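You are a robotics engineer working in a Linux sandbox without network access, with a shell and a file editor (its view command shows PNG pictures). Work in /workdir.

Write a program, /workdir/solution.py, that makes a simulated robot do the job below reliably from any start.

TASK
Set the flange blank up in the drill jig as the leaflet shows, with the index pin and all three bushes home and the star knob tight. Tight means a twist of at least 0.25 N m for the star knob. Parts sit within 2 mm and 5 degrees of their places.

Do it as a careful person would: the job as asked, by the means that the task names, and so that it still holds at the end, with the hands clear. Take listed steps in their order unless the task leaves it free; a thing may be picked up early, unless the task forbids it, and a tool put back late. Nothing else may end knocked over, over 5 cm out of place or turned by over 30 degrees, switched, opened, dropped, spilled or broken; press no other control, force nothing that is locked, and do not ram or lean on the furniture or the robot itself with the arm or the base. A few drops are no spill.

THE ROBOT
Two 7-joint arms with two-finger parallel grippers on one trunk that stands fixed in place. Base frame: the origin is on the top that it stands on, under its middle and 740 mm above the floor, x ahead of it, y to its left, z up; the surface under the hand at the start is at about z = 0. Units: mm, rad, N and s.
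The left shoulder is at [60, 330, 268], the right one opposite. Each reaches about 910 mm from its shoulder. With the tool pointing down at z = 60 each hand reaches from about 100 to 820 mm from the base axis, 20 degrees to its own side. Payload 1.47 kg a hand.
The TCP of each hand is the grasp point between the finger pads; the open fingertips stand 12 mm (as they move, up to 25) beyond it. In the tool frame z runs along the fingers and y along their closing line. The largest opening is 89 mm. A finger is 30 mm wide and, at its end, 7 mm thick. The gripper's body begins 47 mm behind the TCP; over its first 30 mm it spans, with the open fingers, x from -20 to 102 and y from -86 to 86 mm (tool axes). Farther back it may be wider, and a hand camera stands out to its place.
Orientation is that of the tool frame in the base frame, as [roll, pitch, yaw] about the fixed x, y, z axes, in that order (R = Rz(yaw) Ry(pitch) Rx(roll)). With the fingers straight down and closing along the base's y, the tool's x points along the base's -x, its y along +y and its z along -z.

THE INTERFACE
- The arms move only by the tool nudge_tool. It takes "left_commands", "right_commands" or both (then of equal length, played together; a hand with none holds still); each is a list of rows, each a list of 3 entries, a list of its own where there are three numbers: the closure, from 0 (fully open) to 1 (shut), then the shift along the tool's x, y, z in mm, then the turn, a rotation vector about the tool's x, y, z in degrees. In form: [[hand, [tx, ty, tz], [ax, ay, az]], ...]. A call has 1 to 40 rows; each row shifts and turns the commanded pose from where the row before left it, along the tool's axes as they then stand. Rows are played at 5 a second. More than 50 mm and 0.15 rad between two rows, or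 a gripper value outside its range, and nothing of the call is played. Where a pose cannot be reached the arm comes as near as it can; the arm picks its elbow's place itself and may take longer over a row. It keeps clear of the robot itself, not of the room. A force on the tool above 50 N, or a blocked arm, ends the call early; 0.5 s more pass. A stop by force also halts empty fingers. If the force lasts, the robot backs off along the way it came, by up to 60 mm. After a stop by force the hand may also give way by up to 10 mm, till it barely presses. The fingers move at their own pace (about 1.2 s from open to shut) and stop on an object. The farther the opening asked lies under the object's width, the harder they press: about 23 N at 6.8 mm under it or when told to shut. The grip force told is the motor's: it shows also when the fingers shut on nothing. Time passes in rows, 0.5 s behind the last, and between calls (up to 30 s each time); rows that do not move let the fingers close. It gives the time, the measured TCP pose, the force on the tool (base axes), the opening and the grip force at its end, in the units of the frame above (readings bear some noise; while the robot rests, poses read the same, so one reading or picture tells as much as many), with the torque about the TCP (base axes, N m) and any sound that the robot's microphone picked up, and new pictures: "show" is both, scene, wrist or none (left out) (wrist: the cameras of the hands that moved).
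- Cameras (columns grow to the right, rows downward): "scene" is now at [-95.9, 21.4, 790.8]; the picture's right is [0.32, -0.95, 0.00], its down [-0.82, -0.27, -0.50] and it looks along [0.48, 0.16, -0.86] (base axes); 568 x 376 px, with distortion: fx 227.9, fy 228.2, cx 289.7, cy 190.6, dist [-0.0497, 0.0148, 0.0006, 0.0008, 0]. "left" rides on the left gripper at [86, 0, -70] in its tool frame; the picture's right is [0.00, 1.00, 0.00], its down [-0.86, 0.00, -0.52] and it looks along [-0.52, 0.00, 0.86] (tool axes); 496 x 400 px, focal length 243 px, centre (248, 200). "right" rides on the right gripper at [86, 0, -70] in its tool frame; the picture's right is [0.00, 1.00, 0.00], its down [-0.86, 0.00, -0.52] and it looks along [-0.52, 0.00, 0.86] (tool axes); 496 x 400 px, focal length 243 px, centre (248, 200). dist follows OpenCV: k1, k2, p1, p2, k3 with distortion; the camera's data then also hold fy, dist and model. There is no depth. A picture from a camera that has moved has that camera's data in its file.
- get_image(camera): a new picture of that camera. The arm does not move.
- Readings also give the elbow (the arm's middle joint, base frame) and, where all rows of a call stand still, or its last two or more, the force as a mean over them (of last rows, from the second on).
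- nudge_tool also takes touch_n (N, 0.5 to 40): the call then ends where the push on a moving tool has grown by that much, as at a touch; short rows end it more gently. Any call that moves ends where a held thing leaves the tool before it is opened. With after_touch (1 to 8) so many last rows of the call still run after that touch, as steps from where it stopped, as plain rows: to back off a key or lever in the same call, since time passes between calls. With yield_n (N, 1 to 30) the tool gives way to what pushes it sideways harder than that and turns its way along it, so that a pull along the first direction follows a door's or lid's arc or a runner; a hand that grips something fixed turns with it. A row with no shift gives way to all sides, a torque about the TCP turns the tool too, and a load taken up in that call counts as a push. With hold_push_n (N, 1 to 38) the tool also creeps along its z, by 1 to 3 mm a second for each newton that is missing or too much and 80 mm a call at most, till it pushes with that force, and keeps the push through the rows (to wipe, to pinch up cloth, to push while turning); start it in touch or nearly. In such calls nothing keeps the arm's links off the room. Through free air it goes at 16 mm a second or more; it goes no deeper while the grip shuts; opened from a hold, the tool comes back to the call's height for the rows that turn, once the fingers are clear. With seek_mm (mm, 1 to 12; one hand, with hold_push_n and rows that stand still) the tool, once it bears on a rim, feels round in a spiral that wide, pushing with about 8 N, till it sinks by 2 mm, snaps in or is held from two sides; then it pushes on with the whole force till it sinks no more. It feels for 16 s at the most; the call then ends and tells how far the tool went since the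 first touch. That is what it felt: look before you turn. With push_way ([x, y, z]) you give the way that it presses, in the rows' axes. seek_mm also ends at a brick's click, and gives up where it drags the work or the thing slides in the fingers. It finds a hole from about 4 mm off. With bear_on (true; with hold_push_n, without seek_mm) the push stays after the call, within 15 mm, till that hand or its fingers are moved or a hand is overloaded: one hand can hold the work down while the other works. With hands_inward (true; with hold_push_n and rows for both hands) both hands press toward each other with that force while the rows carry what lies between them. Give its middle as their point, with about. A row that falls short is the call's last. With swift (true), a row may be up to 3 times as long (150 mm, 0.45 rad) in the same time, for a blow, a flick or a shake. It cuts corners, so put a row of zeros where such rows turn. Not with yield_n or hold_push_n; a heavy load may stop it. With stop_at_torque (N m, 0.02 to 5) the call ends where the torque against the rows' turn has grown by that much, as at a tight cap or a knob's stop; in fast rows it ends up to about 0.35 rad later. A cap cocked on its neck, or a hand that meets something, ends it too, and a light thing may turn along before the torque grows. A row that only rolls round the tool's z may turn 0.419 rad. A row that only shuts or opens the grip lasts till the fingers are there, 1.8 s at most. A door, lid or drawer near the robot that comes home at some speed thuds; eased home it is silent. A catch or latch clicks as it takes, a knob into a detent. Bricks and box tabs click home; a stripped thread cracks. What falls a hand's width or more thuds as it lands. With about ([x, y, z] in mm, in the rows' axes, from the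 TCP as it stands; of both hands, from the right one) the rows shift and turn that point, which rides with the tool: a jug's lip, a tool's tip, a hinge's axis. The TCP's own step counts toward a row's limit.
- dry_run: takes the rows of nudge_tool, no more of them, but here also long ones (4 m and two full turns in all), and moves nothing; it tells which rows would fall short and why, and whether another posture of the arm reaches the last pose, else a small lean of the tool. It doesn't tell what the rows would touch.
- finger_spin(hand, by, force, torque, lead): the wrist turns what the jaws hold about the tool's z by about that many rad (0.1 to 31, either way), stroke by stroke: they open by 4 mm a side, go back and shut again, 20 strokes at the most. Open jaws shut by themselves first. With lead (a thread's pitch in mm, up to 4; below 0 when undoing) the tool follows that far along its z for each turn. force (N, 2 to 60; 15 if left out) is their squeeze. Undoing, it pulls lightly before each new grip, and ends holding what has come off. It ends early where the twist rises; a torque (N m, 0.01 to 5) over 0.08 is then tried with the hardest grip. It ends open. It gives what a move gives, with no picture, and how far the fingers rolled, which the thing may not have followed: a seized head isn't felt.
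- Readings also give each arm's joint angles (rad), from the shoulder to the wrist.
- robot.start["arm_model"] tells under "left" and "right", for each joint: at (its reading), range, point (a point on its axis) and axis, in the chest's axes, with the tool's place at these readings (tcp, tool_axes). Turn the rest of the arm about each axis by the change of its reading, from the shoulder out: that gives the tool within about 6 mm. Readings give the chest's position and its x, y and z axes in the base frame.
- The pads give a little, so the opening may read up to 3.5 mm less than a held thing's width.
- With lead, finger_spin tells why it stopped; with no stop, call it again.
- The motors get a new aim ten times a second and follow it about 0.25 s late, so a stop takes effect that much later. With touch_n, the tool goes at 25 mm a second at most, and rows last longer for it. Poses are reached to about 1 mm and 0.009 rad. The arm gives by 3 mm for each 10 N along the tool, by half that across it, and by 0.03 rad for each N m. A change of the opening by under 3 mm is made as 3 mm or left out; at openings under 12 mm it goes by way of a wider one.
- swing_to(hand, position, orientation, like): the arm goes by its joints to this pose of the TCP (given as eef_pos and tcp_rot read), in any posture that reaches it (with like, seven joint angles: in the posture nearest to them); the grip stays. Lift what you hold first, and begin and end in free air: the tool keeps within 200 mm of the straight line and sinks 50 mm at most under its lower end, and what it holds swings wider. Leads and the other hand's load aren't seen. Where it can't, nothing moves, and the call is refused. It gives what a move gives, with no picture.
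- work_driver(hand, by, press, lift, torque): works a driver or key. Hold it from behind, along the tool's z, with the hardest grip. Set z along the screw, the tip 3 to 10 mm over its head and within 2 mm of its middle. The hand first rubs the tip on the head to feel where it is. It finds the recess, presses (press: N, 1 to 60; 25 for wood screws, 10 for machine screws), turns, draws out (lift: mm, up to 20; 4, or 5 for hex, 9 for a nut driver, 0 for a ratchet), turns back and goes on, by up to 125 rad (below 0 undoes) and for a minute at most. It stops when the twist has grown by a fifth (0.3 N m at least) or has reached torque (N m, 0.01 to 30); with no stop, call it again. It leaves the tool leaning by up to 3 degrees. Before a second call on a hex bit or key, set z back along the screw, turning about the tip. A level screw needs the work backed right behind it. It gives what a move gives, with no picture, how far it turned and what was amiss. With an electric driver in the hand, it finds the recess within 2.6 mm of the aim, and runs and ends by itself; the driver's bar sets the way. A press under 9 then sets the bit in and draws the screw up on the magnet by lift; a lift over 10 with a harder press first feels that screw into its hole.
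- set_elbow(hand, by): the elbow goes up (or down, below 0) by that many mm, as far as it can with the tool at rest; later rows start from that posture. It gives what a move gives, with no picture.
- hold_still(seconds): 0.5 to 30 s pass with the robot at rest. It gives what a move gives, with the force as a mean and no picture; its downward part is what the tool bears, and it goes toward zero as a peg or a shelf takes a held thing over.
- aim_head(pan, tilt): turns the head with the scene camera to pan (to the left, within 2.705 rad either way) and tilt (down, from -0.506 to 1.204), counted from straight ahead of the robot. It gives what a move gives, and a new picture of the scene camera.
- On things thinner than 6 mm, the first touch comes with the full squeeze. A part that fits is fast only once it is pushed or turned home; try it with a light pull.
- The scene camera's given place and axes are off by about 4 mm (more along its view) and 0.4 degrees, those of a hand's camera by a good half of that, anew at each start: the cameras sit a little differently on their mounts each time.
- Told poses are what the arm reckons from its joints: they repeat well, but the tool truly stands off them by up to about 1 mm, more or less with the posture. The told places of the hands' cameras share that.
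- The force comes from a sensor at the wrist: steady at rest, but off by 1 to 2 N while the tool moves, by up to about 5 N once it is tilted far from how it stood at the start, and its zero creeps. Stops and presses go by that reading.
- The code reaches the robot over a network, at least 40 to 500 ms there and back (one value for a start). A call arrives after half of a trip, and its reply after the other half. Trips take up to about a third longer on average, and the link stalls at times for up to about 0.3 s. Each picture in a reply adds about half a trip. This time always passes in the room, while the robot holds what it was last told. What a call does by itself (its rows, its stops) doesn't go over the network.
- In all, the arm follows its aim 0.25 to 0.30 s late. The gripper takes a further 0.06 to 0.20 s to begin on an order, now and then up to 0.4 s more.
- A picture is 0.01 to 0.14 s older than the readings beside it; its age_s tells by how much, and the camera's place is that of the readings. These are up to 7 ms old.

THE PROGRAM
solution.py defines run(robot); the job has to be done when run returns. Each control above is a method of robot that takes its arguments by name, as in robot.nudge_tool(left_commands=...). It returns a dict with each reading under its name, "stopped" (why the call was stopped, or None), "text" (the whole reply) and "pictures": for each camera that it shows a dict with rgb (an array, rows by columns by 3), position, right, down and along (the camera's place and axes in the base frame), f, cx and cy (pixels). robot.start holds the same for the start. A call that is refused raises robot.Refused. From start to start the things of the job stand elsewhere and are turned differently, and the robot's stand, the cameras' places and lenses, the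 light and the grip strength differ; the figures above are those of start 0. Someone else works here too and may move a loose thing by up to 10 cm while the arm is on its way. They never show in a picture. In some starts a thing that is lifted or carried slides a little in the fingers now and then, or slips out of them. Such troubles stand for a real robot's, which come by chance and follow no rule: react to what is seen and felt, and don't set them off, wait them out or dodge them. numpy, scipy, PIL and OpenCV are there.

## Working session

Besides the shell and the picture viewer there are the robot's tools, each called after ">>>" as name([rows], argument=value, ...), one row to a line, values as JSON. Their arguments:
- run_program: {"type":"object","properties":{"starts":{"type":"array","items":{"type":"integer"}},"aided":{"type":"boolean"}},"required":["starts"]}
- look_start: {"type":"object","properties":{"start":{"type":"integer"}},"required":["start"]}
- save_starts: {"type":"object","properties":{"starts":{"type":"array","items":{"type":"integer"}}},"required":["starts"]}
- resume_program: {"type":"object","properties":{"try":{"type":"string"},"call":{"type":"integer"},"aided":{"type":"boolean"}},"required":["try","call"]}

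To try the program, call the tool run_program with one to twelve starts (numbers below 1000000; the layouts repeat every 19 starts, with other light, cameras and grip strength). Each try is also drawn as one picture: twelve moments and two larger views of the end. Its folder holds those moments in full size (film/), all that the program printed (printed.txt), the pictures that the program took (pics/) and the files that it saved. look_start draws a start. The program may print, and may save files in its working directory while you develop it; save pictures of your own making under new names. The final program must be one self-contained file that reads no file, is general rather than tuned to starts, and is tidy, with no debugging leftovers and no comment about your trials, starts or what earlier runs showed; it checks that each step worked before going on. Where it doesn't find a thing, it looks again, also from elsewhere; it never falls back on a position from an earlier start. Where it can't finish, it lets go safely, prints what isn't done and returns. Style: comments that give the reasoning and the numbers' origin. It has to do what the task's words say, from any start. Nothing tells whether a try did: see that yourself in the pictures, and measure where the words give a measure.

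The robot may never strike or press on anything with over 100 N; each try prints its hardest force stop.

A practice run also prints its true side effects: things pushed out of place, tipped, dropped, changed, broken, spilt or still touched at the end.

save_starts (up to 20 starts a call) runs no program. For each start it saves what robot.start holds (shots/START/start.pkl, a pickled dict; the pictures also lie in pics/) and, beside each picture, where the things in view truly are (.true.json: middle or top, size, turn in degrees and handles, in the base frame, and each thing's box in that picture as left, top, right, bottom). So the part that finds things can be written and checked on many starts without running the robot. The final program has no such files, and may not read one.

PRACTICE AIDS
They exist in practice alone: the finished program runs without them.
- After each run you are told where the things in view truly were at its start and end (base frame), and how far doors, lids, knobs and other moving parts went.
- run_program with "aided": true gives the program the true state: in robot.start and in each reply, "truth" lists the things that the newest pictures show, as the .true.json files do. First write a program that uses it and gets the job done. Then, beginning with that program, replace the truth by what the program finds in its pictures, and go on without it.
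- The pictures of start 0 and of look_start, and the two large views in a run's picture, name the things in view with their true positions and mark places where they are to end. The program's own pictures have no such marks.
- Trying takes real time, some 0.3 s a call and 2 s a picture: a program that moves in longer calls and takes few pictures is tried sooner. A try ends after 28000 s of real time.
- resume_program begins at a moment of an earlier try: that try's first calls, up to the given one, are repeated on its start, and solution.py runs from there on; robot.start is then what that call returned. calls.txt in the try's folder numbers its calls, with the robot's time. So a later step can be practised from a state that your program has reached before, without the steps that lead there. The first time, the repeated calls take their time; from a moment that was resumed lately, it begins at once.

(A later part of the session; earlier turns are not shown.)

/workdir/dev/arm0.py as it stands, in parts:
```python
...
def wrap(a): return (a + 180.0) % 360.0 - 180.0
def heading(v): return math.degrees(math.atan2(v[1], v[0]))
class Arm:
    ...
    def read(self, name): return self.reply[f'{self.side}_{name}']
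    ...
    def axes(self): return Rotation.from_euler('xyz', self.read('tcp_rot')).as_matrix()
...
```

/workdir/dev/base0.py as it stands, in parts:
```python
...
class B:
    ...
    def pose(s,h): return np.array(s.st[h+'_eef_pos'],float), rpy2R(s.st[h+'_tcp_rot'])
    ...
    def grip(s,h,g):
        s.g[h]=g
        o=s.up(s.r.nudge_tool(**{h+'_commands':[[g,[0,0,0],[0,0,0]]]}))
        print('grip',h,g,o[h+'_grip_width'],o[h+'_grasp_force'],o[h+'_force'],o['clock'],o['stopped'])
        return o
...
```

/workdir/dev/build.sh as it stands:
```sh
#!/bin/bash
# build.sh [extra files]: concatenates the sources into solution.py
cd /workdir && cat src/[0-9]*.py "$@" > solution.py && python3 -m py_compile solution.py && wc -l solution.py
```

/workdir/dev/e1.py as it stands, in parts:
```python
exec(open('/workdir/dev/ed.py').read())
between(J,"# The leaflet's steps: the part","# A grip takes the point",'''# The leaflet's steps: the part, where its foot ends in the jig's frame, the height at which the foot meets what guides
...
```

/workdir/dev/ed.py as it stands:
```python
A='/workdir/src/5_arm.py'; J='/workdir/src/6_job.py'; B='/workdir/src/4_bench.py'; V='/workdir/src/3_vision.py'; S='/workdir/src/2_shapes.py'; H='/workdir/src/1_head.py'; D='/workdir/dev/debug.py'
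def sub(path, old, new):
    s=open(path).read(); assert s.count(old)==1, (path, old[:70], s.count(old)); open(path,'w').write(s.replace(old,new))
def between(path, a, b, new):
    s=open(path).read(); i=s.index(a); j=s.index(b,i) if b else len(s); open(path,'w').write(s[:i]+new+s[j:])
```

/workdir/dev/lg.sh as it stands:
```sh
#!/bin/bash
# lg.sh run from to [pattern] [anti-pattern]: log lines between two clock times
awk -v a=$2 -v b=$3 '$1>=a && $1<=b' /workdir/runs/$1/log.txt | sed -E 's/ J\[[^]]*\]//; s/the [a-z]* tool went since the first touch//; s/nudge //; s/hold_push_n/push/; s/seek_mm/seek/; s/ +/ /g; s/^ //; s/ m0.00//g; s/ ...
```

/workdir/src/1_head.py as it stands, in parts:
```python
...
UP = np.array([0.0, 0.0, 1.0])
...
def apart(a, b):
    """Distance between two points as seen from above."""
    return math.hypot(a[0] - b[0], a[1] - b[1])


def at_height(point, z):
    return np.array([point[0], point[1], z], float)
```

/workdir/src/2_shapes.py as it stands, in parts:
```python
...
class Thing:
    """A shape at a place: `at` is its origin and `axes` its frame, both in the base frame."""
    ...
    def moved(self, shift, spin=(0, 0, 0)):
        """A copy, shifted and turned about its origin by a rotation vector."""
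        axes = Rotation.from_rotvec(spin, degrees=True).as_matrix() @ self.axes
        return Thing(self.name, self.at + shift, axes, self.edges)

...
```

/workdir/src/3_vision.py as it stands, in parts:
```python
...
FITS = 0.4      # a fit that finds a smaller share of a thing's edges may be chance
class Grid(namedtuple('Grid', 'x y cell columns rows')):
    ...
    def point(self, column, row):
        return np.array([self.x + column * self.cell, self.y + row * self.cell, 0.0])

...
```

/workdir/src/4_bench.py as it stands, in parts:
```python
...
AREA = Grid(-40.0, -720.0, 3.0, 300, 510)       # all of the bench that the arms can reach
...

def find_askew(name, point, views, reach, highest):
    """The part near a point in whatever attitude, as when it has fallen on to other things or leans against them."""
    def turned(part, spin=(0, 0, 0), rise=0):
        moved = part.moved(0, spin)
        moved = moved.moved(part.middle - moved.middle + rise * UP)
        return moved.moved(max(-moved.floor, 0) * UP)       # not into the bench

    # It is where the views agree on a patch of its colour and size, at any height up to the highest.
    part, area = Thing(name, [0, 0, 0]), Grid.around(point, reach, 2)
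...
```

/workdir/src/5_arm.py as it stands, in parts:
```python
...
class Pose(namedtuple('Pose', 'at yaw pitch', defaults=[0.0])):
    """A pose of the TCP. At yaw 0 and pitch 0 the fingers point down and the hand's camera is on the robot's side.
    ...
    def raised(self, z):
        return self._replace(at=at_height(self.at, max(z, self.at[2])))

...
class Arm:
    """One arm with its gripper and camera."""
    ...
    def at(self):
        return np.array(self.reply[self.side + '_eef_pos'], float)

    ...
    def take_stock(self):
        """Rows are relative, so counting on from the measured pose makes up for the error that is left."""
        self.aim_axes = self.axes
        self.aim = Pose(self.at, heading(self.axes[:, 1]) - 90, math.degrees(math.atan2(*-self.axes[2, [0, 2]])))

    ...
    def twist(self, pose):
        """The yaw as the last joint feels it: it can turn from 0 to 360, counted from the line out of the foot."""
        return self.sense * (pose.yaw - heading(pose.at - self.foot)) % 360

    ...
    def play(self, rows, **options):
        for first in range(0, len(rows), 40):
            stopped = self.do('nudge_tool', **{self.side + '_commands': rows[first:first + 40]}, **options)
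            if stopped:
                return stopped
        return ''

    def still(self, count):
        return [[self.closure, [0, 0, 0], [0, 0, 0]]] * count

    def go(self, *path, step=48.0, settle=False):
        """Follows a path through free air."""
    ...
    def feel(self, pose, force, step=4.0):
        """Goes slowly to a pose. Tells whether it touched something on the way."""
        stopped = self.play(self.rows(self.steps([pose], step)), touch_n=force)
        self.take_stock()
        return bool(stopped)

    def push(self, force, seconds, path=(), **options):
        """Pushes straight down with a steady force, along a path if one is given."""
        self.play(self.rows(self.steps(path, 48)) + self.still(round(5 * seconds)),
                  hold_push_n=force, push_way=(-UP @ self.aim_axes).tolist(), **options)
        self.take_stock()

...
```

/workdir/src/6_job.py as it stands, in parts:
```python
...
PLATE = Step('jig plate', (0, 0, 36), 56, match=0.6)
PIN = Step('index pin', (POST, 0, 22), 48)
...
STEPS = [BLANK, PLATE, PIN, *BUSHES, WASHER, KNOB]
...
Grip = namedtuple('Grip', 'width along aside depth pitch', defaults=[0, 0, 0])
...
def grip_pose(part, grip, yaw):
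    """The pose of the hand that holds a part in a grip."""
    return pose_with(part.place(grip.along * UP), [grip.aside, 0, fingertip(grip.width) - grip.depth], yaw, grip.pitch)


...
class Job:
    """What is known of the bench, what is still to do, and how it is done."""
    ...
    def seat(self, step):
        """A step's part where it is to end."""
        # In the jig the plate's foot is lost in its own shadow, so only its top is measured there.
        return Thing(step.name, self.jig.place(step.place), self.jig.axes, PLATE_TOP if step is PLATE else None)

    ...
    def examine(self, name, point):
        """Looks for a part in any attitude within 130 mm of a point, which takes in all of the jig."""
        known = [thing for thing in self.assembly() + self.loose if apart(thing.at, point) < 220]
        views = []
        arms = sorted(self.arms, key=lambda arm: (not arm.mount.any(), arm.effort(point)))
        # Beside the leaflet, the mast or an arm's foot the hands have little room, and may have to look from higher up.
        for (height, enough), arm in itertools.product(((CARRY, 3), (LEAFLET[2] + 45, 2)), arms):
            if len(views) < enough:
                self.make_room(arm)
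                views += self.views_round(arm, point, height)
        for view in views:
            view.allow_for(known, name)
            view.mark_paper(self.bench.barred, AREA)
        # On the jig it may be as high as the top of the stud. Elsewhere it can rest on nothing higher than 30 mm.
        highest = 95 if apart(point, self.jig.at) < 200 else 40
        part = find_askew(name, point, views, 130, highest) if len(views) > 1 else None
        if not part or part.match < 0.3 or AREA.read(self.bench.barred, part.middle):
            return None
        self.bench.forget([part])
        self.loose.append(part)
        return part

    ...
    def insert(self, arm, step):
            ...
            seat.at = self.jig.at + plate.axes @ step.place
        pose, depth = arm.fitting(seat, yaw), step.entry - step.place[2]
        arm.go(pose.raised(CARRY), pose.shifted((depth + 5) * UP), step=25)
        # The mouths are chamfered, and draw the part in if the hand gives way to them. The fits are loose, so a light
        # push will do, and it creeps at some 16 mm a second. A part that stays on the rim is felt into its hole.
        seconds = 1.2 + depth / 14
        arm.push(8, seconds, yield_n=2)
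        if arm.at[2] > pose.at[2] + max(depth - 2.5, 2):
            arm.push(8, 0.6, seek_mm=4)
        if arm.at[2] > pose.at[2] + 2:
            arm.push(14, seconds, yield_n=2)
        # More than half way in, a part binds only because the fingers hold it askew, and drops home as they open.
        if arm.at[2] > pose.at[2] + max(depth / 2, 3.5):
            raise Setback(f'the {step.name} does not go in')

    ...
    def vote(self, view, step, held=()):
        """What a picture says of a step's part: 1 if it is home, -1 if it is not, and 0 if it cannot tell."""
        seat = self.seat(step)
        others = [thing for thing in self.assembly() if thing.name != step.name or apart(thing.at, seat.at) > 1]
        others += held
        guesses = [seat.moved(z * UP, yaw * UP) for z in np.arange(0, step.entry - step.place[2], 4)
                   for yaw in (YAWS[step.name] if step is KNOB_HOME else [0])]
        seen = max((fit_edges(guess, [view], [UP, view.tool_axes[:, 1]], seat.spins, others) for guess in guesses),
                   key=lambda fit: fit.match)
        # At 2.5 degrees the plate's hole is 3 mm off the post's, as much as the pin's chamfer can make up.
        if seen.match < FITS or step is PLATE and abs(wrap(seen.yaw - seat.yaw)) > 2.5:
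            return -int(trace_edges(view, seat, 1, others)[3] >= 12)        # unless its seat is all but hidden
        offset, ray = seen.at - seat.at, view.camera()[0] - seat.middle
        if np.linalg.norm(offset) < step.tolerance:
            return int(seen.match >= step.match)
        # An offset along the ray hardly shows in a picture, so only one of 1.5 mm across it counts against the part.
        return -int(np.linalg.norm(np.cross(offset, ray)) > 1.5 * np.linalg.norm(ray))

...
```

View /tmp/ends.png

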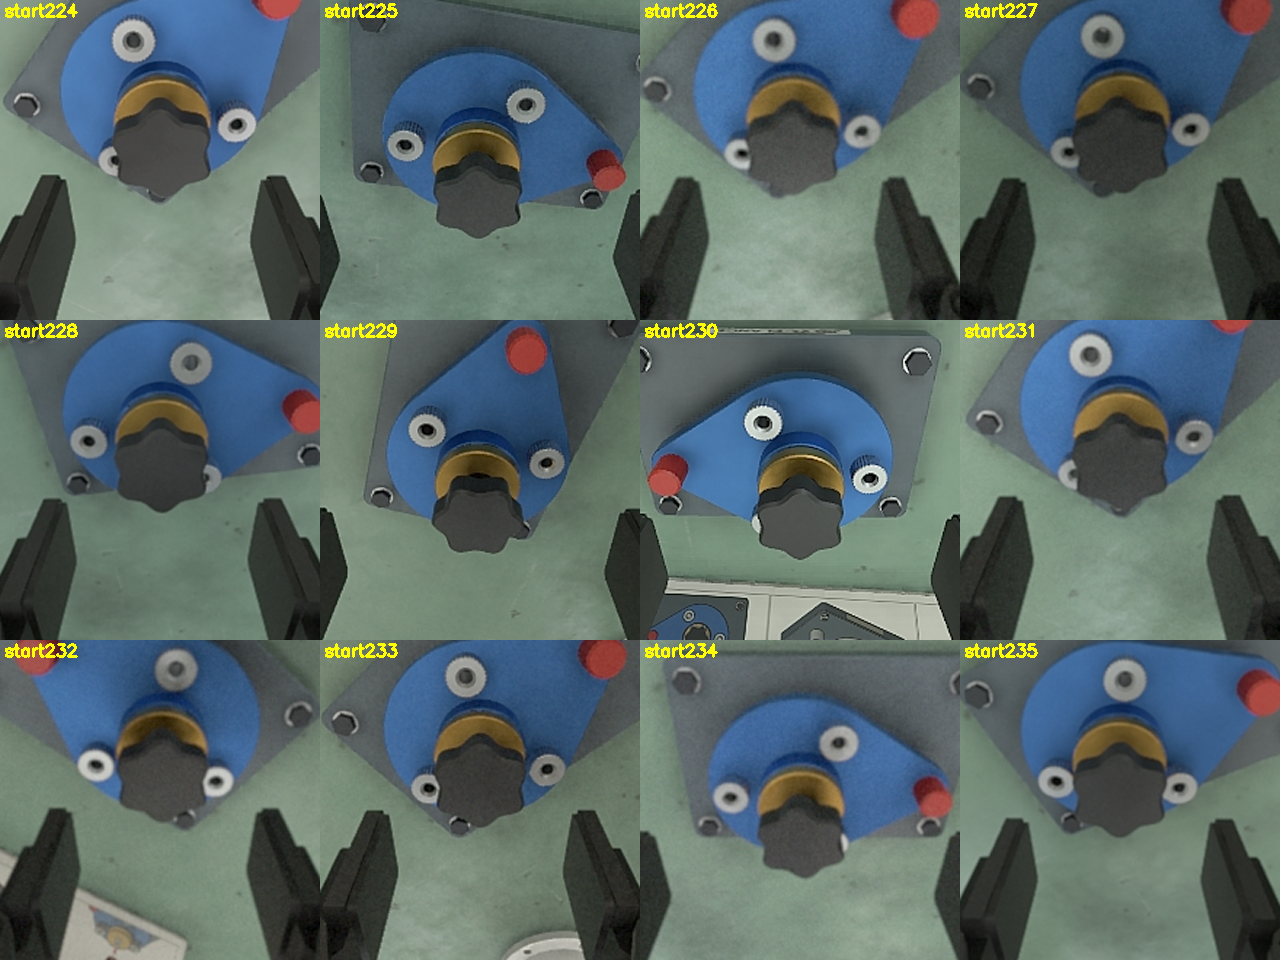

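```bash
cd /workdir && W=200 N=60 dev/lg.sh 037_start224 85 190 'vote|fit <|fit \(|check_grip|push|!!|> insert|sight' ; echo; W=200 N=40 dev/lg.sh 037_start230 95 146 'vote|fit \(|check_grip|push|!!|> insert|sight'; echo; W=120 dev/lg.sh 037_start225 300 480 'vote' | tail -12
```

```text
88.6 = sight <plate [443.1 278.9 0.0] y-50.0 m0.86> 
91.0 = sight <plate [443.0 280.5 0.0] y-49.7 m0.74> 
96.5 > insert L plate
100.8 = check_grip <plate [-0.2 -0.1 36.9] y79.7 t179.7> tcp [391.4 50.4 150.8] 
106.8 . L 13 {push: 8, yield_n: 2} [392.2 49.6 78.7] a[-0.1 -0.3 169.4] w47.5 F[-1.9 0.9 6.2] 
110.1 . L 13 {push: 14, yield_n: 2} [392.1 49.6 78.7] a[-0.2 -0.6 169.5] w47.5 F[-0.5 0.5 11.3] 
113.9 = vote 1 <plate [391.3 50.2 35.8] y-92.0 m0.92>off[0.1 0.3 -0.2] 
121.8 = sight <pin [475.4 -29.4 0.0] m0.68> 
125.1 = sight <pin [475.6 -29.5 0.0] m1.00> 
129.7 > insert L pin
132.4 = check_grip <pin [-0.3 -1.2 53.8] y-134.9 t179.5> tcp [391.0 -24.5 149.7] 
132.4 fit (v23) <plate [390.8 49.8 36.0] y-91.8 m0.97> moved [0.4 0.3 -0.0]
132.4 = vote 1 <plate [390.8 49.8 36.0] y-91.8 m0.97>off[-0.0 0.0 -0.0] 
137.7 . L 15 {push: 8, yield_n: 2} [386.8 -24.3 89.2] a[-0.0 -360.0 45.0] w18.0 F[0.4 0.8 6.1] 
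141.4 . L 15 {push: 14, yield_n: 2} [387.0 -24.3 89.0] a[-0.2 -0.1 44.9] w17.6 F[-0.5 0.4 13.2] 
141.4 !! insert the index pin does not go in
173.2 fit (v24 v25 v26 v27) <plate [389.6 50.4 36.0] y-93.7 m0.93> moved [-1.2 0.6 0.0]
176.5 = sight <pin [317.6 -118.4 0.0] m0.66> 
179.2 = sight <pin [318.2 -118.2 0.0] m1.00> 
183.7 > insert R pin
187.1 = check_grip <pin [-0.0 -0.3 53.4] y-0.2 t179.9> tcp [390.4 -23.7 150.0] 
187.1 fit (v30) <plate [390.1 50.1 36.0] y-93.9 m0.90> moved [0.3 0.5 -0.0]
187.1 = vote -1 <plate [390.1 50.1 36.0] y-93.9 m0.90>off[-0.0 0.0 0.0] 
187.1 !! insert the jig plate is not home

97.1 = vote 1 <blank [390.4 -51.1 26.5] y-90.0 m0.94>off[0.1 0.2 0.5] 
103.5 = sight <plate [437.0 116.9 0.0] y-80.0 m0.86> 
106.1 = sight <plate [435.9 118.5 0.0] y-79.4 m0.74> 
111.9 > insert L plate
115.2 = check_grip <plate [-0.1 1.3 37.0] y79.6 t179.8> tcp [389.4 -52.0 149.7] 
120.6 . L 13 {push: 8, yield_n: 2} [390.3 -49.9 71.2] a[0.1 0.0 169.2] w47.9 F[-0.9 0.0 3.0] 
125.3 = vote -1 <plate [390.5 -50.8 36.0] y-87.4 m0.88>off[0.1 0.6 0.0] 
130.6 = vote -1 <plate [389.9 -51.3 35.6] y-87.1 m0.92>off[-0.4 0.1 -0.4] 
135.6 = vote -1 <plate [390.4 -50.9 35.8] y-87.3 m0.98>off[0.1 0.5 -0.2] 
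140.7 = vote -1 <plate [390.2 -51.4 36.0] y-87.1 m0.97>off[-0.1 0.0 0.0] 
145.7 = vote -1 <plate [390.3 -51.4 36.1] y-87.2 m0.89>off[-0.0 -0.1 0.1] 
145.7 !! check the jig plate is not home

456.1 = vote 1 <knob [389.8 50.5 72.9] y-50.2 m0.60>off[-0.3 -0.2 1.9] 
456.1 = vote 1 <pin [390.5 -23.1 23.2] y-89.9 m0.92>off[0.2 0.2 1.2] 
456.1 = vote 0 <bush [389.7 89.4 36.9] y-89.9 m0.25>off[-0.4 -0.3 -0.1] 
456.1 = vote 1 <bush [424.0 31.3 36.5] y-89.9 m1.00>off[0.1 0.0 -0.5] 
456.1 = vote 1 <bush [356.3 31.1 35.9] y-89.9 m1.00>off[-0.1 -0.1 -1.1] 
460.2 = vote 0 <bush [390.0 89.3 37.0] y-89.9>off[0.0 0.0 0.0] 
464.6 = vote 1 <bush [390.6 89.3 37.1] y-89.9 m1.00>off[0.1 -0.4 0.1] 
```

```bash
cd /workdir && cat dev/turn.py && python3 - <<'EOF'
exec(open('/workdir/dev/ed.py').read())
sub(J, '''            arm.push(8, 0.6, seek_mm=4)
''', '''            arm.push(8, 0.6, seek_mm=4)
        if step is PIN and arm.at[2] > pose.at[2] + 8:      # it stands on the post, and takes the plate round with it
            over_post = arm.fitting(self.seat(PIN), yaw)
            arm.push(3, 0.6, [over_post._replace(at=at_height(over_post.at, arm.at[2]))])
''')
sub(J, '''        # At 2.5 degrees the plate's hole is 3 mm off the post's, as much as the pin's chamfer can make up.
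        if seen.match < FITS or step is PLATE and abs(wrap(seen.yaw - seat.yaw)) > 2.5:''', '''        # The plate may be 5 degrees off, less 1 for the error in measuring it; the pin then sets it right.
        if seen.match < FITS or step is PLATE and abs(wrap(seen.yaw - seat.yaw)) > 4:''')
EOF
cat > dev/turn2.py <<'EOF'

# stress: the plate is put on a few degrees off
_fitting = Arm.fitting; OFF = []
def fitting(self, seat, yaw):
    if not OFF: OFF.append([3.4, -3.4, 2.2, -2.2][int(self.robot.start['left_eef_pos'][0] * 10) % 4]); print('off', OFF)
    if seat.name == 'jig plate': seat = seat.moved(0, OFF[0] * UP)
    return _fitting(self, seat, yaw)
Arm.fitting = fitting
del STEPS[4:]
Job.tighten = lambda self: setattr(self, 'tight', True)
EOF
awk 'length>120' src/*.py; dev/build.sh dev/debug.py dev/turn2.py
```

```text
# stress: the plate first goes on turned, and passes its check
_fitting, _check, TURNED = Arm.fitting, Job.check, [True]
def fitting(self, seat, yaw):
    if seat.name == 'jig plate' and TURNED[0]:
        seat = seat.moved(0 * UP, (6 if self.robot.start['left_eef_pos'][0] * 10 % 2 < 1 else -16) * UP)
    return _fitting(self, seat, yaw)
def check(self, arm, step):
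    if step is PLATE and TURNED[0]:
        TURNED[0] = False; self.todo.remove(PLATE); return
    _check(self, arm, step)
Arm.fitting, Job.check = fitting, check
1699 solution.py
```

>>> run_program(starts=[1,3,5,6,8,11,12,13], aided=true)

```text
start 1: the program ran to its end; ended at 293 s after 191 calls; force stops 0; side effects: none; picture: runs/038_start1/film.png
truly, at the start (base frame, mm): flange blank middle [208.0, 255.0, 15.0], turned 5.0 degrees; jig plate middle [363.0, 263.0, 13.0], turned -92.0 degrees; drill bush middle [150.0, -119.0, 12.0], turned -6.0 degrees; drill bush middle [462.0, 166.0, 12.0], turned 35.0 degrees; drill bush middle [272.0, -169.0, 12.0], turned 178.0 degrees; index pin middle [464.0, 6.0, 22.0], turned -34.0 degrees; clamp washer middle [179.0, 38.0, 5.0], turned 96.0 degrees; star knob middle [520.0, -222.0, 14.0], turned -19.0 degrees; flange jig leaflet middle [627.0, 102.0, 133.0], turned -91.0 degrees; bush block middle [410.0, -170.0, 11.0], turned -90.0 degrees
truly, at the end (base frame, mm): flange blank middle [340.0, 100.0, 41.0], turned -1.0 degrees; jig plate middle [340.0, 84.0, 49.0], turned -90.0 degrees; drill bush middle [150.0, -119.0, 12.0], turned -6.0 degrees; drill bush middle [340.0, 139.0, 48.0], turned 21.0 degrees; drill bush middle [272.0, -169.0, 12.0], turned 178.0 degrees; index pin middle [340.0, 26.0, 44.0], turned -48.0 degrees; clamp washer middle [179.0, 38.0, 5.0], turned 96.0 degrees; star knob middle [520.0, -222.0, 14.0], turned -19.0 degrees
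off [-2.2]
Setback: the drill bush is not home.
Setback: the drill bush is not home.
Setback: the drill bush is not home.
Setback: no hand can get at the drill bush.
Setback: the drill bush is not home.
The jig is set up and the star knob is tight.
clock 293.1

start 3: the program ran to its end; ended at 369 s after 220 calls; force stops 0; side effects: none; picture: runs/038_start3/film.png
truly, at the start (base frame, mm): flange blank middle [244.0, 172.0, 15.0], turned 121.0 degrees; jig plate middle [392.0, 365.0, 13.0], turned 111.0 degrees; drill bush middle [311.0, -47.0, 12.0], turned -56.0 degrees; drill bush middle [285.0, -109.0, 12.0], turned 124.0 degrees; drill bush middle [479.0, 44.0, 12.0], turned 148.0 degrees; index pin middle [414.0, -83.0, 22.0], turned -179.0 degrees; clamp washer middle [260.0, -168.0, 5.0], turned -107.0 degrees; star knob middle [561.0, -253.0, 14.0], turned 21.0 degrees; bush block middle [460.0, -220.0, 11.0], turned -90.0 degrees; flange jig leaflet middle [670.0, 52.0, 133.0], turned -92.0 degrees
truly, at the end (base frame, mm): flange blank middle [390.0, 50.0, 41.0], turned 120.0 degrees; jig plate middle [390.0, 33.0, 49.0], turned -90.0 degrees; drill bush middle [239.0, -41.0, 12.0], turned -56.0 degrees; drill bush middle [285.0, -109.0, 12.0], turned 124.0 degrees; drill bush middle [389.0, 89.0, 48.0], turned -122.0 degrees; index pin middle [390.0, -24.0, 44.0], turned -176.0 degrees; clamp washer middle [260.0, -168.0, 5.0], turned -107.0 degrees; star knob middle [561.0, -253.0, 14.0], turned 21.0 degrees
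off [3.4]
Setback: the drill bush is not home.
Setback: the fingers did not get the jig plate.
Setback: the drill bush is not home.
Setback: the drill bush is not home.
Setback: the drill bush is not home.
The jig is set up and the star knob is tight.
clock 368.6

start 5: the program ran to its end; ended at 417 s after 210 calls; force stops 0; side effects: none; picture: runs/038_start5/film.png
truly, at the start (base frame, mm): flange blank middle [192.0, 288.0, 15.0], turned -46.0 degrees; jig plate middle [465.0, 530.0, 13.0], turned 118.0 degrees; drill bush middle [308.0, -43.0, 12.0], turned 53.0 degrees; drill bush middle [257.0, 2.0, 12.0], turned 23.0 degrees; index pin middle [210.0, 12.0, 22.0], turned 90.0 degrees; clamp washer middle [305.0, 65.0, 5.0], turned -24.0 degrees; star knob middle [319.0, -210.0, 14.0], turned 12.0 degrees; bush block middle [410.0, -70.0, 11.0], turned -90.0 degrees; flange jig leaflet middle [593.0, 130.0, 133.0], turned -98.0 degrees
truly, at the end (base frame, mm): flange blank middle [340.0, 200.0, 41.0], turned -48.0 degrees; jig plate middle [340.0, 184.0, 49.0], turned -90.0 degrees; drill bush middle [340.0, 239.0, 48.0], turned -22.0 degrees; drill bush middle [257.0, 2.0, 12.0], turned 23.0 degrees; index pin middle [340.0, 126.0, 44.0], turned 105.0 degrees; clamp washer middle [305.0, 65.0, 5.0], turned -24.0 degrees; star knob middle [319.0, -210.0, 14.0], turned 12.0 degrees
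off [3.4]
Setback: the drill bush is not home.
Setback: the drill bush is not home.
Setback: the drill bush is not home.
Setback: the fingers did not get the drill bush.
Setback: the drill bush is not home.
The jig is set up and the star knob is tight.
clock 417.1

start 6: the program ran to its end; ended at 443 s after 264 calls; force stops 0; side effects: none; picture: runs/038_start6/film.png
truly, at the start (base frame, mm): flange blank middle [212.0, 231.0, 15.0], turned 19.0 degrees; jig plate middle [409.0, 77.0, 13.0], turned -34.0 degrees; drill bush middle [489.0, -70.0, 12.0], turned -23.0 degrees; drill bush middle [276.0, -173.0, 12.0], turned 51.0 degrees; drill bush middle [531.0, -198.0, 12.0], turned -104.0 degrees; index pin middle [364.0, -203.0, 22.0], turned 67.0 degrees; clamp washer middle [243.0, 29.0, 5.0], turned -45.0 degrees; star knob middle [133.0, -236.0, 14.0], turned 169.0 degrees; bush block middle [460.0, -320.0, 11.0], turned -90.0 degrees; flange jig leaflet middle [669.0, -17.0, 133.0], turned -87.0 degrees
truly, at the end (base frame, mm): flange blank middle [390.0, -50.0, 41.0], turned 12.0 degrees; jig plate middle [390.0, -67.0, 49.0], turned -90.0 degrees; drill bush middle [390.0, -11.0, 48.0], turned 157.0 degrees; drill bush middle [240.0, -120.0, 12.0], turned 56.0 degrees; drill bush middle [531.0, -198.0, 12.0], turned -104.0 degrees; index pin middle [390.0, -124.0, 44.0], turned 53.0 degrees; clamp washer middle [243.0, 29.0, 5.0], turned -45.0 degrees; star knob middle [133.0, -236.0, 14.0], turned 169.0 degrees
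off [-3.4]
Setback: the drill bush is not home.
Setback: the jig plate is not home.
Setback: the drill bush is not home.
Setback: the drill bush is not home.
Setback: the drill bush is not home.
The jig is set up and the star knob is tight.
clock 443.1

start 8: the program ran to its end; ended at 411 s after 226 calls; force stops 0; side effects: none; picture: runs/038_start8/film.png
truly, at the start (base frame, mm): flange blank middle [437.0, 318.0, 15.0], turned 34.0 degrees; jig plate middle [261.0, 502.0, 13.0], turned 178.0 degrees; drill bush middle [418.0, 142.0, 12.0], turned -143.0 degrees; drill bush middle [195.0, -107.0, 12.0], turned -167.0 degrees; drill bush middle [187.0, 204.0, 12.0], turned 60.0 degrees; index pin middle [498.0, 162.0, 22.0], turned -46.0 degrees; clamp washer middle [332.0, -159.0, 5.0], turned 99.0 degrees; star knob middle [288.0, -76.0, 14.0], turned 153.0 degrees; bush block middle [410.0, -70.0, 11.0], turned -90.0 degrees; flange jig leaflet middle [629.0, 200.0, 133.0], turned -90.0 degrees; sealed tin middle [650.0, -330.0, 35.0], turned -102.0 degrees
truly, at the end (base frame, mm): flange blank middle [340.0, 200.0, 41.0], turned 4.0 degrees; jig plate middle [340.0, 183.0, 49.0], turned -90.0 degrees; drill bush middle [340.0, 239.0, 48.0], turned 124.0 degrees; drill bush middle [195.0, -107.0, 12.0], turned -167.0 degrees; drill bush middle [187.0, 204.0, 12.0], turned 60.0 degrees; index pin middle [340.0, 126.0, 44.0], turned -27.0 degrees; clamp washer middle [332.0, -159.0, 5.0], turned 99.0 degrees; star knob middle [288.0, -76.0, 14.0], turned 153.0 degrees
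off [-3.4]
Setback: the drill bush is not home.
Setback: the fingers did not get the jig plate.
Setback: the drill bush is not home.
Setback: the drill bush is not home.
Setback: the drill bush is not home.
The jig is set up and the star knob is tight.
clock 411.2

start 11: the program ran to its end; ended at 412 s after 224 calls; force stops 0; side effects: none; picture: runs/038_start11/film.png
truly, at the start (base frame, mm): flange blank middle [274.0, 479.0, 15.0], turned -41.0 degrees; jig plate middle [433.0, 437.0, 13.0], turned -90.0 degrees; drill bush middle [494.0, -90.0, 12.0], turned -36.0 degrees; drill bush middle [482.0, 108.0, 12.0], turned 27.0 degrees; drill bush middle [211.0, 140.0, 12.0], turned -107.0 degrees; index pin middle [270.0, 1.0, 31.0], turned 145.0 degrees; clamp washer middle [267.0, 10.0, 5.0], turned -71.0 degrees; star knob middle [247.0, 281.0, 14.0], turned -111.0 degrees; bush block middle [410.0, -70.0, 11.0], turned -90.0 degrees; flange jig leaflet middle [622.0, 210.0, 133.0], turned -91.0 degrees
truly, at the end (base frame, mm): flange blank middle [340.0, 200.0, 41.0], turned -100.0 degrees; jig plate middle [340.0, 184.0, 49.0], turned -90.0 degrees; drill bush middle [494.0, -90.0, 12.0], turned -36.0 degrees; drill bush middle [340.0, 239.0, 48.0], turned -62.0 degrees; drill bush middle [199.0, 80.0, 12.0], turned -109.0 degrees; index pin middle [340.0, 126.0, 44.0], turned -170.0 degrees; clamp washer middle [267.0, 10.0, 5.0], turned -71.0 degrees; star knob middle [247.0, 281.0, 14.0], turned -111.0 degrees
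off [-3.4]
Setback: the drill bush is not home.
Setback: the fingers did not get the jig plate.
Setback: the drill bush is not home.
Setback: the drill bush is not home.
Setback: the drill bush is not home.
The jig is set up and the star knob is tight.
clock 411.9

start 12: the program ran to its end; ended at 382 s after 217 calls; force stops 0; side effects: none; picture: runs/038_start12/film.png
truly, at the start (base frame, mm): flange blank middle [298.0, 191.0, 15.0], turned 10.0 degrees; jig plate middle [456.0, 239.0, 13.0], turned 90.0 degrees; drill bush middle [311.0, -136.0, 12.0], turned 9.0 degrees; drill bush middle [479.0, -408.0, 12.0], turned 73.0 degrees; drill bush middle [373.0, -193.0, 12.0], turned 151.0 degrees; index pin middle [325.0, -237.0, 22.0], turned -147.0 degrees; clamp washer middle [290.0, -27.0, 5.0], turned -37.0 degrees; star knob middle [484.0, -42.0, 14.0], turned -162.0 degrees; bush block middle [460.0, -220.0, 11.0], turned -90.0 degrees; flange jig leaflet middle [679.0, 50.0, 133.0], turned -90.0 degrees
truly, at the end (base frame, mm): flange blank middle [390.0, 50.0, 41.0], turned -6.0 degrees; jig plate middle [390.0, 34.0, 49.0], turned -90.0 degrees; drill bush middle [311.0, -136.0, 12.0], turned 9.0 degrees; drill bush middle [390.0, 89.0, 48.0], turned 43.0 degrees; drill bush middle [373.0, -193.0, 12.0], turned 151.0 degrees; index pin middle [390.0, -24.0, 44.0], turned -102.0 degrees; clamp washer middle [290.0, -27.0, 5.0], turned -37.0 degrees; star knob middle [484.0, -42.0, 14.0], turned -162.0 degrees
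off [2.2]
Setback: the drill bush is not home.
Setback: the drill bush is not home.
Setback: the drill bush is not home.
Setback: the drill bush does not stand as it did.
Setback: the drill bush is not home.
The jig is set up and the star knob is tight.
clock 382.2

start 13: the program ran to its end; ended at 390 s after 222 calls; force stops 0; side effects: none; picture: runs/038_start13/film.png
truly, at the start (base frame, mm): flange blank middle [256.0, 339.0, 15.0], turned 97.0 degrees; jig plate middle [457.0, 280.0, 13.0], turned 117.0 degrees; drill bush middle [549.0, 129.0, 12.0], turned -56.0 degrees; drill bush middle [254.0, 71.0, 12.0], turned -101.0 degrees; drill bush middle [350.0, -231.0, 12.0], turned 155.0 degrees; index pin middle [174.0, -35.0, 22.0], turned 19.0 degrees; clamp washer middle [197.0, -336.0, 5.0], turned 108.0 degrees; star knob middle [633.0, -273.0, 14.0], turned 22.0 degrees; flange jig leaflet middle [682.0, 25.0, 133.0], turned -91.0 degrees; bush block middle [460.0, -220.0, 11.0], turned -90.0 degrees
truly, at the end (base frame, mm): flange blank middle [390.0, 50.0, 41.0], turned 56.0 degrees; jig plate middle [390.0, 34.0, 49.0], turned -90.0 degrees; drill bush middle [390.0, 89.0, 48.0], turned -160.0 degrees; drill bush middle [201.0, 40.0, 12.0], turned -103.0 degrees; drill bush middle [350.0, -231.0, 12.0], turned 155.0 degrees; index pin middle [390.0, -24.0, 44.0], turned 53.0 degrees; clamp washer middle [197.0, -336.0, 5.0], turned 108.0 degrees; star knob middle [633.0, -273.0, 14.0], turned 22.0 degrees
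off [3.4]
Setback: the drill bush is not home.
Setback: the fingers did not get the jig plate.
Setback: the drill bush is not home.
Setback: the drill bush is not home.
Setback: the drill bush is not home.
The jig is set up and the star knob is tight.
clock 389.7
```

```bash
cd /workdir && for s in 1 3 5 6 8 11 12 13; do echo "== $s"; awk '/> insert .* pin/{f=1} f&&/vote|hold_push_n/{print} f&&/vote.*<pin/{exit}' runs/038_start$s/log.txt | sed -E 's/ J\[[^]]*\]//; s/ +/ /g; s/nudge //; s/hold_push_n/push/; s/ a\[[^]]*\]//' | cut -c1-130; done; for s in 3 8 11 13; do echo "== $s"; grep -B14 -m1 'did not get the jig plate' runs/038_start$s/log.txt | grep -E 'askew|plan|pick|!!' | cut -c1-190; done
```

```text
== 1
 202.4 = vote 1 <plate [337.3 100.2 35.9] y-92.6 t0.0 m0.84>off[-0.0 0.0 -0.1]TRUE [339 84 49] y-93.0 t0 
 207.7 . L 15 {'push': 8, 'yield_n': 2} [335.5 26.6 88.6] w18.0 F[0.2 -0.4 5.9] 
 209.1 . L 4 {'push': 3} [339.9 26.8 86.1] w18.0 F[0.5 -0.5 0.4] 
 212.7 . L 15 {'push': 14, 'yield_n': 2} [340.2 26.2 72.9] w18.0 F[-0.1 1.3 13.3] 
 216.8 = vote 1 <pin [338.1 26.6 22.0] y-89.6 t0.0 m1.00>off[-0.1 0.0 -0.0]TRUE [340 26 44] y-48.0 t0 
== 3
 243.9 = vote 1 <plate [390.1 50.2 36.3] y-86.8 t0.0 m1.00>off[-0.0 -0.0 0.3]TRUE [391 34 49] y-87.0 t0 
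 249.1 . R 15 {'push': 8, 'yield_n': 2} [394.6 -23.6 88.5] w17.6 F[0.0 -0.5 6.6] 
 250.6 . R 4 {'push': 3} [389.9 -23.8 86.3] w17.6 F[1.2 0.9 2.8] 
 254.2 . R 15 {'push': 14, 'yield_n': 2} [390.3 -24.3 74.7] w17.3 F[-0.1 -1.4 15.0] 
 258.2 = vote 1 <pin [390.1 -24.9 22.6] y-89.8 t0.0 m1.00>off[-0.2 -0.3 0.6]TRUE [390 -24 44] y-177.0 t0 
== 5
 257.9 = vote 1 <plate [338.9 200.8 36.3] y-87.0 t0.0 m0.95>off[0.0 -0.0 0.3]TRUE [341 183 49] y-87.0 t0 
 263.8 . L 15 {'push': 8, 'yield_n': 2} [341.4 126.4 87.1] w18.0 F[-0.7 -0.2 4.3] 
 265.6 . L 4 {'push': 3} [338.8 125.9 85.7] w18.0 F[1.4 -0.5 1.1] 
 269.5 . L 15 {'push': 14, 'yield_n': 2} [339.1 125.8 74.2] w18.0 F[-0.8 1.8 13.8] 
 274.3 = vote 1 <pin [339.4 126.6 21.7] y-89.9 t0.0 m1.00>off[0.0 -0.0 -0.3]TRUE [340 126 44] y105.0 t0 
== 6
 319.3 = vote 1 <plate [390.4 -51.1 35.8] y-93.9 t0.0 m0.95>off[0.0 0.0 -0.2]TRUE [389 -66 49] y-94.0 t0 
 324.8 . R 15 {'push': 8, 'yield_n': 2} [386.1 -124.9 87.8] w17.7 F[-1.8 -0.1 8.9] 
 326.3 . R 4 {'push': 3} [388.2 -125.2 87.0] w17.7 F[-0.3 2.4 0.1] 
 330.0 . R 15 {'push': 14, 'yield_n': 2} [390.1 -125.1 72.4] w17.7 F[-1.1 0.5 13.1] 
 334.1 = vote 1 <pin [389.7 -125.2 22.2] y-90.3 t0.0 m1.00>off[0.4 0.6 0.2]TRUE [390 -124 44] y54.0 t0 
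== 8
 284.6 = vote 1 <plate [337.8 199.4 35.9] y-93.4 t0.0 m0.92>off[-0.0 0.1 -0.1]TRUE [339 184 49] y-93.0 t0 
 290.1 . L 15 {'push': 8, 'yield_n': 2} [333.8 124.5 88.9] w17.6 F[-1.2 2.1 9.4] 
 291.8 . L 4 {'push': 3} [336.4 125.4 87.6] w17.6 F[0.1 -0.3 0.4] 
 295.6 . L 15 {'push': 14, 'yield_n': 2} [338.2 124.5 75.1] w17.2 F[0.6 1.7 12.9] 
 300.1 = vote 1 <pin [337.5 125.3 22.1] y-90.0 t0.0 m1.00>off[-0.4 0.7 0.1]TRUE [340 126 44] y-27.0 t0 
== 11
 279.4 = vote 1 <plate [340.9 198.7 36.2] y-93.6 t0.0 m0.98>off[-0.0 -0.0 0.2]TRUE [339 183 49] y-94.0 t0 
 285.1 . L 15 {'push': 8, 'yield_n': 2} [338.4 125.8 89.2] w17.2 F[-1.5 -0.3 6.2] 
 286.7 . L 4 {'push': 3} [341.2 125.8 87.8] w17.2 F[-1.7 -2.4 1.6] 
 290.5 . L 15 {'push': 14, 'yield_n': 2} [342.3 125.0 75.3] w17.2 F[-2.3 0.8 15.3] 
 294.9 = vote 1 <pin [341.2 125.0 22.0] y-89.7 t0.0 m0.96>off[-0.1 -0.1 -0.0]TRUE [340 126 44] y-174.0 t0 
== 12
 230.1 = vote 1 <plate [391.3 50.2 35.9] y-87.8 t0.0 m0.88>off[-0.0 0.0 -0.1]TRUE [391 33 49] y-88.0 t0 
 235.6 . R 15 {'push': 8, 'yield_n': 2} [394.4 -23.2 89.1] w18.1 F[-1.5 0.6 7.8] 
 237.1 . R 4 {'push': 3} [391.3 -23.1 86.5] w18.1 F[-1.0 2.5 3.0] 
 240.9 . R 15 {'push': 14, 'yield_n': 2} [390.9 -23.1 75.1] w18.1 F[-0.6 -0.2 13.1] 
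 245.1 = vote 1 <pin [390.4 -23.7 21.6] y-90.1 t0.0 m0.96>off[-0.1 0.2 -0.4]TRUE [390 -24 44] y-102.0 t0 
== 13
 264.2 = vote 1 <plate [390.3 50.7 36.0] y-86.8 t0.0 m1.00>off[-0.0 0.0 -0.0]TRUE [391 34 49] y-87.0 t0 
 269.6 . L 15 {'push': 8, 'yield_n': 2} [394.1 -22.8 89.1] w17.7 F[0.3 -0.4 6.9] 
 271.1 . L 4 {'push': 3} [388.9 -22.3 87.4] w17.7 F[1.2 -2.1 3.4] 
 274.9 . L 15 {'push': 14, 'yield_n': 2} [390.0 -23.1 75.1] w17.7 F[-0.5 0.7 14.9] 
 279.1 = vote 1 <pin [390.5 -23.7 21.8] y-90.0 t0.0 m1.00>off[-0.4 0.1 -0.2]TRUE [390 -24 44] y49.0 t0 
== 3
 110.1     askew (v21 v22 v23 v24) <plate [396.4 307.9 67.7] y-61.1 t61.1 m0.48> mid [401.9 297.9 74.0] lean-61 floor21 TRUE [392 365 13] y111.0 t0
 110.1    = plan (L W(w48 p-41 r20) P([413.7 276.4 87.7] y-61 p-41) 70)  
 117.4    > pick  L <plate [396.4 307.9 67.7] y-61.1 t61.1 m0.48> W(w48 p-41 r20)
 125.5     !! pick the fingers did not get the jig plate
== 8
 132.0     askew (v21 v22 v23 v24) <plate [266.9 453.2 63.7] y-61.1 t52.2 m0.47> mid [271.9 444.2 71.7] lean-61 floor21 
 132.0    = plan (L W(w48 p-52 r0) P([281.2 427.4 86.6] y-61 p-52) 70)  
 139.7    > pick  L <plate [266.9 453.2 63.7] y-61.1 t52.2 m0.47> W(w48 p-52 r0)
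 147.7     !! pick the fingers did not get the jig plate
== 11
 133.2     askew (v21 v22 v23 v24) <plate [427.5 422.4 44.4] y64.8 t40.3 m0.58> mid [419.1 423.0 54.3] lean176 floor10 TRUE [433 437 13] y-90.0 t0
 133.2    = plan (L W(w48 p-20 r20) P([401.1 424.2 75.8] y176 p-20) 70)  
 141.7    > pick  L <plate [427.5 422.4 44.4] y64.8 t40.3 m0.58> W(w48 p-20 r20)
 147.9     !! pick the fingers did not get the jig plate
== 13
 141.2     askew (v23 v24 v25 v26) <plate [456.0 243.9 26.9] y-1.1 t16.6 m0.60> mid [459.3 245.4 39.3] lean25 floor4 TRUE [457 280 13] y117.0 t0
 141.2    = plan (L W(w48 p-17 r0) P([465.6 248.3 62.7] y25 p-17) 70)  
 153.1    > pick  L <plate [456.0 243.9 26.9] y-1.1 t16.6 m0.60> W(w48 p-17 r0)
 158.1     !! pick the fingers did not get the jig plate
```

```bash
cd /workdir && python3 - <<'EOF'
exec(open('/workdir/dev/ed.py').read())
sub(J, '''        """Looks for a part in any attitude within 130 mm of a point, which takes in all of the jig."""
''', '''        """Looks for a part in any attitude near a point."""
        reach = 130     # takes in all of the jig; further out, the pictures do not show a part well enough
''')
sub(J, "find_askew(name, point, views, 130, highest)", "find_askew(name, point, views, reach, highest)")
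sub(J, "        if not part or part.match < 0.3 or AREA.read(self.bench.barred, part.middle):", "        if not part or part.match < 0.3 or apart(part.middle, point) > reach or AREA.read(self.bench.barred, part.middle):")
EOF
awk 'length>120' src/*.py; tail -32 runs/037_start235/calls.txt | cut -c1-220; grep finge runs/037_start235/log.txt | cut -c1-420
```

```text
        if not part or part.match < 0.3 or apart(part.middle, point) > reach or AREA.read(self.bench.barred, part.middle):
176 286.8 s nudge_tool
177 290.1 s nudge_tool
178 292.2 s nudge_tool
179 293.2 s nudge_tool
180 294.0 s nudge_tool
181 295.6 s nudge_tool
182 295.7 s dry_run
183 297.1 s nudge_tool
184 297.9 s nudge_tool
185 299.4 s nudge_tool
186 300.2 s nudge_tool
187 302.1 s nudge_tool
188 303.9 s nudge_tool
189 305.9 s nudge_tool
190 309.1 s nudge_tool
191 309.9 s nudge_tool
192 311.3 s nudge_tool
193 313.3 s nudge_tool
194 320.4 s nudge_tool
195 321.8 s nudge_tool
196 323.0 s nudge_tool
197 324.1 s nudge_tool
198 327.9 s nudge_tool
199 330.1 s nudge_tool
200 398.3 s finger_spin
201 463.5 s finger_spin
202 485.9 s finger_spin
203 486.6 s nudge_tool
204 487.6 s nudge_tool
205 488.4 s nudge_tool
206 492.9 s nudge_tool
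207 493.7 s nudge_tool
 398.3   . L finge 0 {'by': 20, 'torque': 0.5} [340.6 50.6 107.5]  w60.8 F[-0.4 0.4 -0.4] J[0.5 -0.1 0.3 2.5 0.0 0.7 -2.6] fingers rolled=18.326 
 463.5   . L finge 0 {'by': 20, 'torque': 0.5} [340.2 50.8 104.1]  w60.4 F[-0.6 0.7 -0.3] J[0.5 -0.0 0.3 2.5 0.0 0.7 -2.6] fingers rolled=15.708 
 485.9   . L finge 0 {'by': 20, 'torque': 0.5} [340.5 50.6 103.7]  w60.0 F[-0.3 0.3 -0.4] J[0.4 -0.0 0.4 2.5 0.0 0.7 0.3] fingers rolled=0.157 | STOP the twist at the wrist rose to the torque asked for
```

```bash
cd /workdir && python3 - <<'EOF'
exec(open('/workdir/dev/ed.py').read())
sub(J, '''        if not part or part.match < 0.3 or apart(part.middle, point) > reach or AREA.read(self.bench.barred, part.middle):
            return None
''', '''        if not part or part.match < 0.3:
            return None
        if apart(part.middle, point) > reach or AREA.read(self.bench.barred, part.middle):
            return None
''')
EOF
cat > dev/probe_torque.py <<'EOF'

def run(robot):
    rep = robot.hold_still(seconds=0.5)
    side = min(('left', 'right'), key=lambda s: apart(rep[s + '_eef_pos'], (340, 50)))
    arm = Arm.__new__(Arm); arm.robot, arm.side, arm.reply = robot, side, rep
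    arm.sense = 1 if side == 'left' else -1; arm.foot = np.array([60, 330 * arm.sense, 0.]); arm.mount = np.zeros(6)
    arm.closure, arm.held = 1 - 60 / 89, None; arm.take_stock()
    def knob():
        arm.play(arm.still(1), show='wrist')
        return [t['yaw'] for t in arm.reply['truth'] if t['name'] == 'star knob']
    y = knob(); print(side, 'knob yaw', y)
    yaw = min((y[0] + 60 * i for i in range(-6, 7)), key=lambda a: abs(arm.twist(Pose(np.array([340, 50, 0.]), a)) - 180))
    pose = grip_pose(Thing('star knob', [340.3, 50.3, 71]), Grip(40, 15), yaw)
    arm.go(pose.raised(150)); arm.feel(pose, 6); arm.grip(0); print('width', arm.opening)
    t0 = arm.reply[side + '_ft_torque'][2]
    for way in (1, -1):
        for i in range(14 if way == 1 else 34):
            arm.play([[1, [0, 0, 0], [0, 0, way * 1.0]]] + arm.still(2))
            t = arm.reply[side + '_ft_torque'][2] - t0
            print('tighten' if way == 1 else 'undo', f'hand {heading(arm.axes[:, 1]) - 90:.1f} torque {t:.3f} w {arm.opening}', knob() if i % 2 else '')
            if way == 1 and abs(t) > 0.36: break
EOF
awk 'length>120' src/*.py; dev/build.sh dev/probe_torque.py
```

```text
1622 solution.py
```

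>>> resume_program(try="037_start235", call=205, aided=true)

```text
start 235: the program ran to its end; ended at 554 s after 59 calls; force stops 0; side effects: dj knob is still touched; picture: runs/039_start235/film.png
truly, at the start (base frame, mm): flange blank middle [195.0, 187.0, 15.0], turned -134.0 degrees; jig plate middle [403.0, 257.0, 13.0], turned 70.0 degrees; drill bush middle [501.0, -159.0, 12.0], turned -74.0 degrees; drill bush middle [471.0, -308.0, 12.0], turned 58.0 degrees; drill bush middle [279.0, -174.0, 12.0], turned -176.0 degrees; index pin middle [334.0, -79.0, 22.0], turned 155.0 degrees; clamp washer middle [445.0, 52.0, 5.0], turned 26.0 degrees; star knob middle [237.0, -109.0, 14.0], turned -10.0 degrees; bush block middle [410.0, -220.0, 11.0], turned -90.0 degrees; flange jig leaflet middle [611.0, 113.0, 133.0], turned -89.0 degrees
truly, at the end (base frame, mm): jig plate middle [340.0, 33.0, 49.0], turned -90.0 degrees; drill bush middle [340.0, 89.0, 48.0], turned 79.0 degrees; drill bush middle [374.0, 30.0, 48.0], turned 27.0 degrees; drill bush middle [307.0, 30.0, 48.0], turned -55.0 degrees; index pin middle [340.0, -24.0, 44.0], turned 163.0 degrees; clamp washer middle [340.0, 50.0, 67.0], turned 21.0 degrees; star knob middle [340.0, 50.0, 85.0], turned 64.0 degrees; flange jig leaflet middle [611.0, 113.0, 133.0], turned -89.0 degrees; bush block middle [410.0, -220.0, 11.0], turned -90.0 degrees
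left knob yaw [33.0]
width 39.2
tighten hand -207.1 torque 0.240 w 39.2 
tighten hand -207.7 torque 0.600 w 39.2 [33.0]
undo hand -207.9 torque -0.060 w 39.2 
undo hand -207.4 torque -0.080 w 39.2 [33.0]
undo hand -206.6 torque -0.370 w 39.2 
undo hand -205.9 torque -0.320 w 39.2 [34.0]
undo hand -205.0 torque -0.260 w 39.2 
undo hand -204.0 torque -0.690 w 39.6 [35.0]
undo hand -203.0 torque -0.330 w 39.6 
undo hand -201.8 torque -0.370 w 39.6 [37.0]
undo hand -200.7 torque -0.190 w 39.6 
undo hand -199.8 torque -0.460 w 39.6 [39.0]
undo hand -198.7 torque -0.480 w 39.6 
undo hand -197.8 torque -0.370 w 39.6 [41.0]
undo hand -196.8 torque -0.290 w 39.6 
undo hand -195.5 torque -0.290 w 39.6 [43.0]
undo hand -194.4 torque -0.300 w 39.6 
undo hand -193.3 torque -0.270 w 39.6 [46.0]
undo hand -192.6 torque -0.190 w 39.6 
undo hand -191.3 torque -0.020 w 39.6 [48.0]
undo hand -190.4 torque -0.090 w 39.2 
undo hand -189.3 torque -0.200 w 39.2 [50.0]
undo hand -188.1 torque -0.040 w 39.2 
undo hand -187.0 torque 0.050 w 39.2 [52.0]
undo hand -186.0 torque 0.060 w 39.2 
undo hand -185.1 torque -0.080 w 39.2 [54.0]
undo hand -184.3 torque -0.030 w 39.2 
undo hand -183.0 torque -0.070 w 39.2 [56.0]
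undo hand -182.0 torque -0.030 w 39.2 
undo hand -181.1 torque -0.030 w 39.2 [58.0]
undo hand -180.1 torque -0.020 w 39.2 
undo hand -179.1 torque -0.010 w 39.2 [60.0]
undo hand -178.1 torque 0.010 w 39.2 
undo hand -177.1 torque 0.020 w 39.2 [62.0]
undo hand -176.1 torque 0.020 w 39.2 
undo hand -175.1 torque 0.020 w 39.2 [64.0]
```

```bash
cd /workdir && dev/build.sh dev/debug.py
```

```text
1692 solution.py
```

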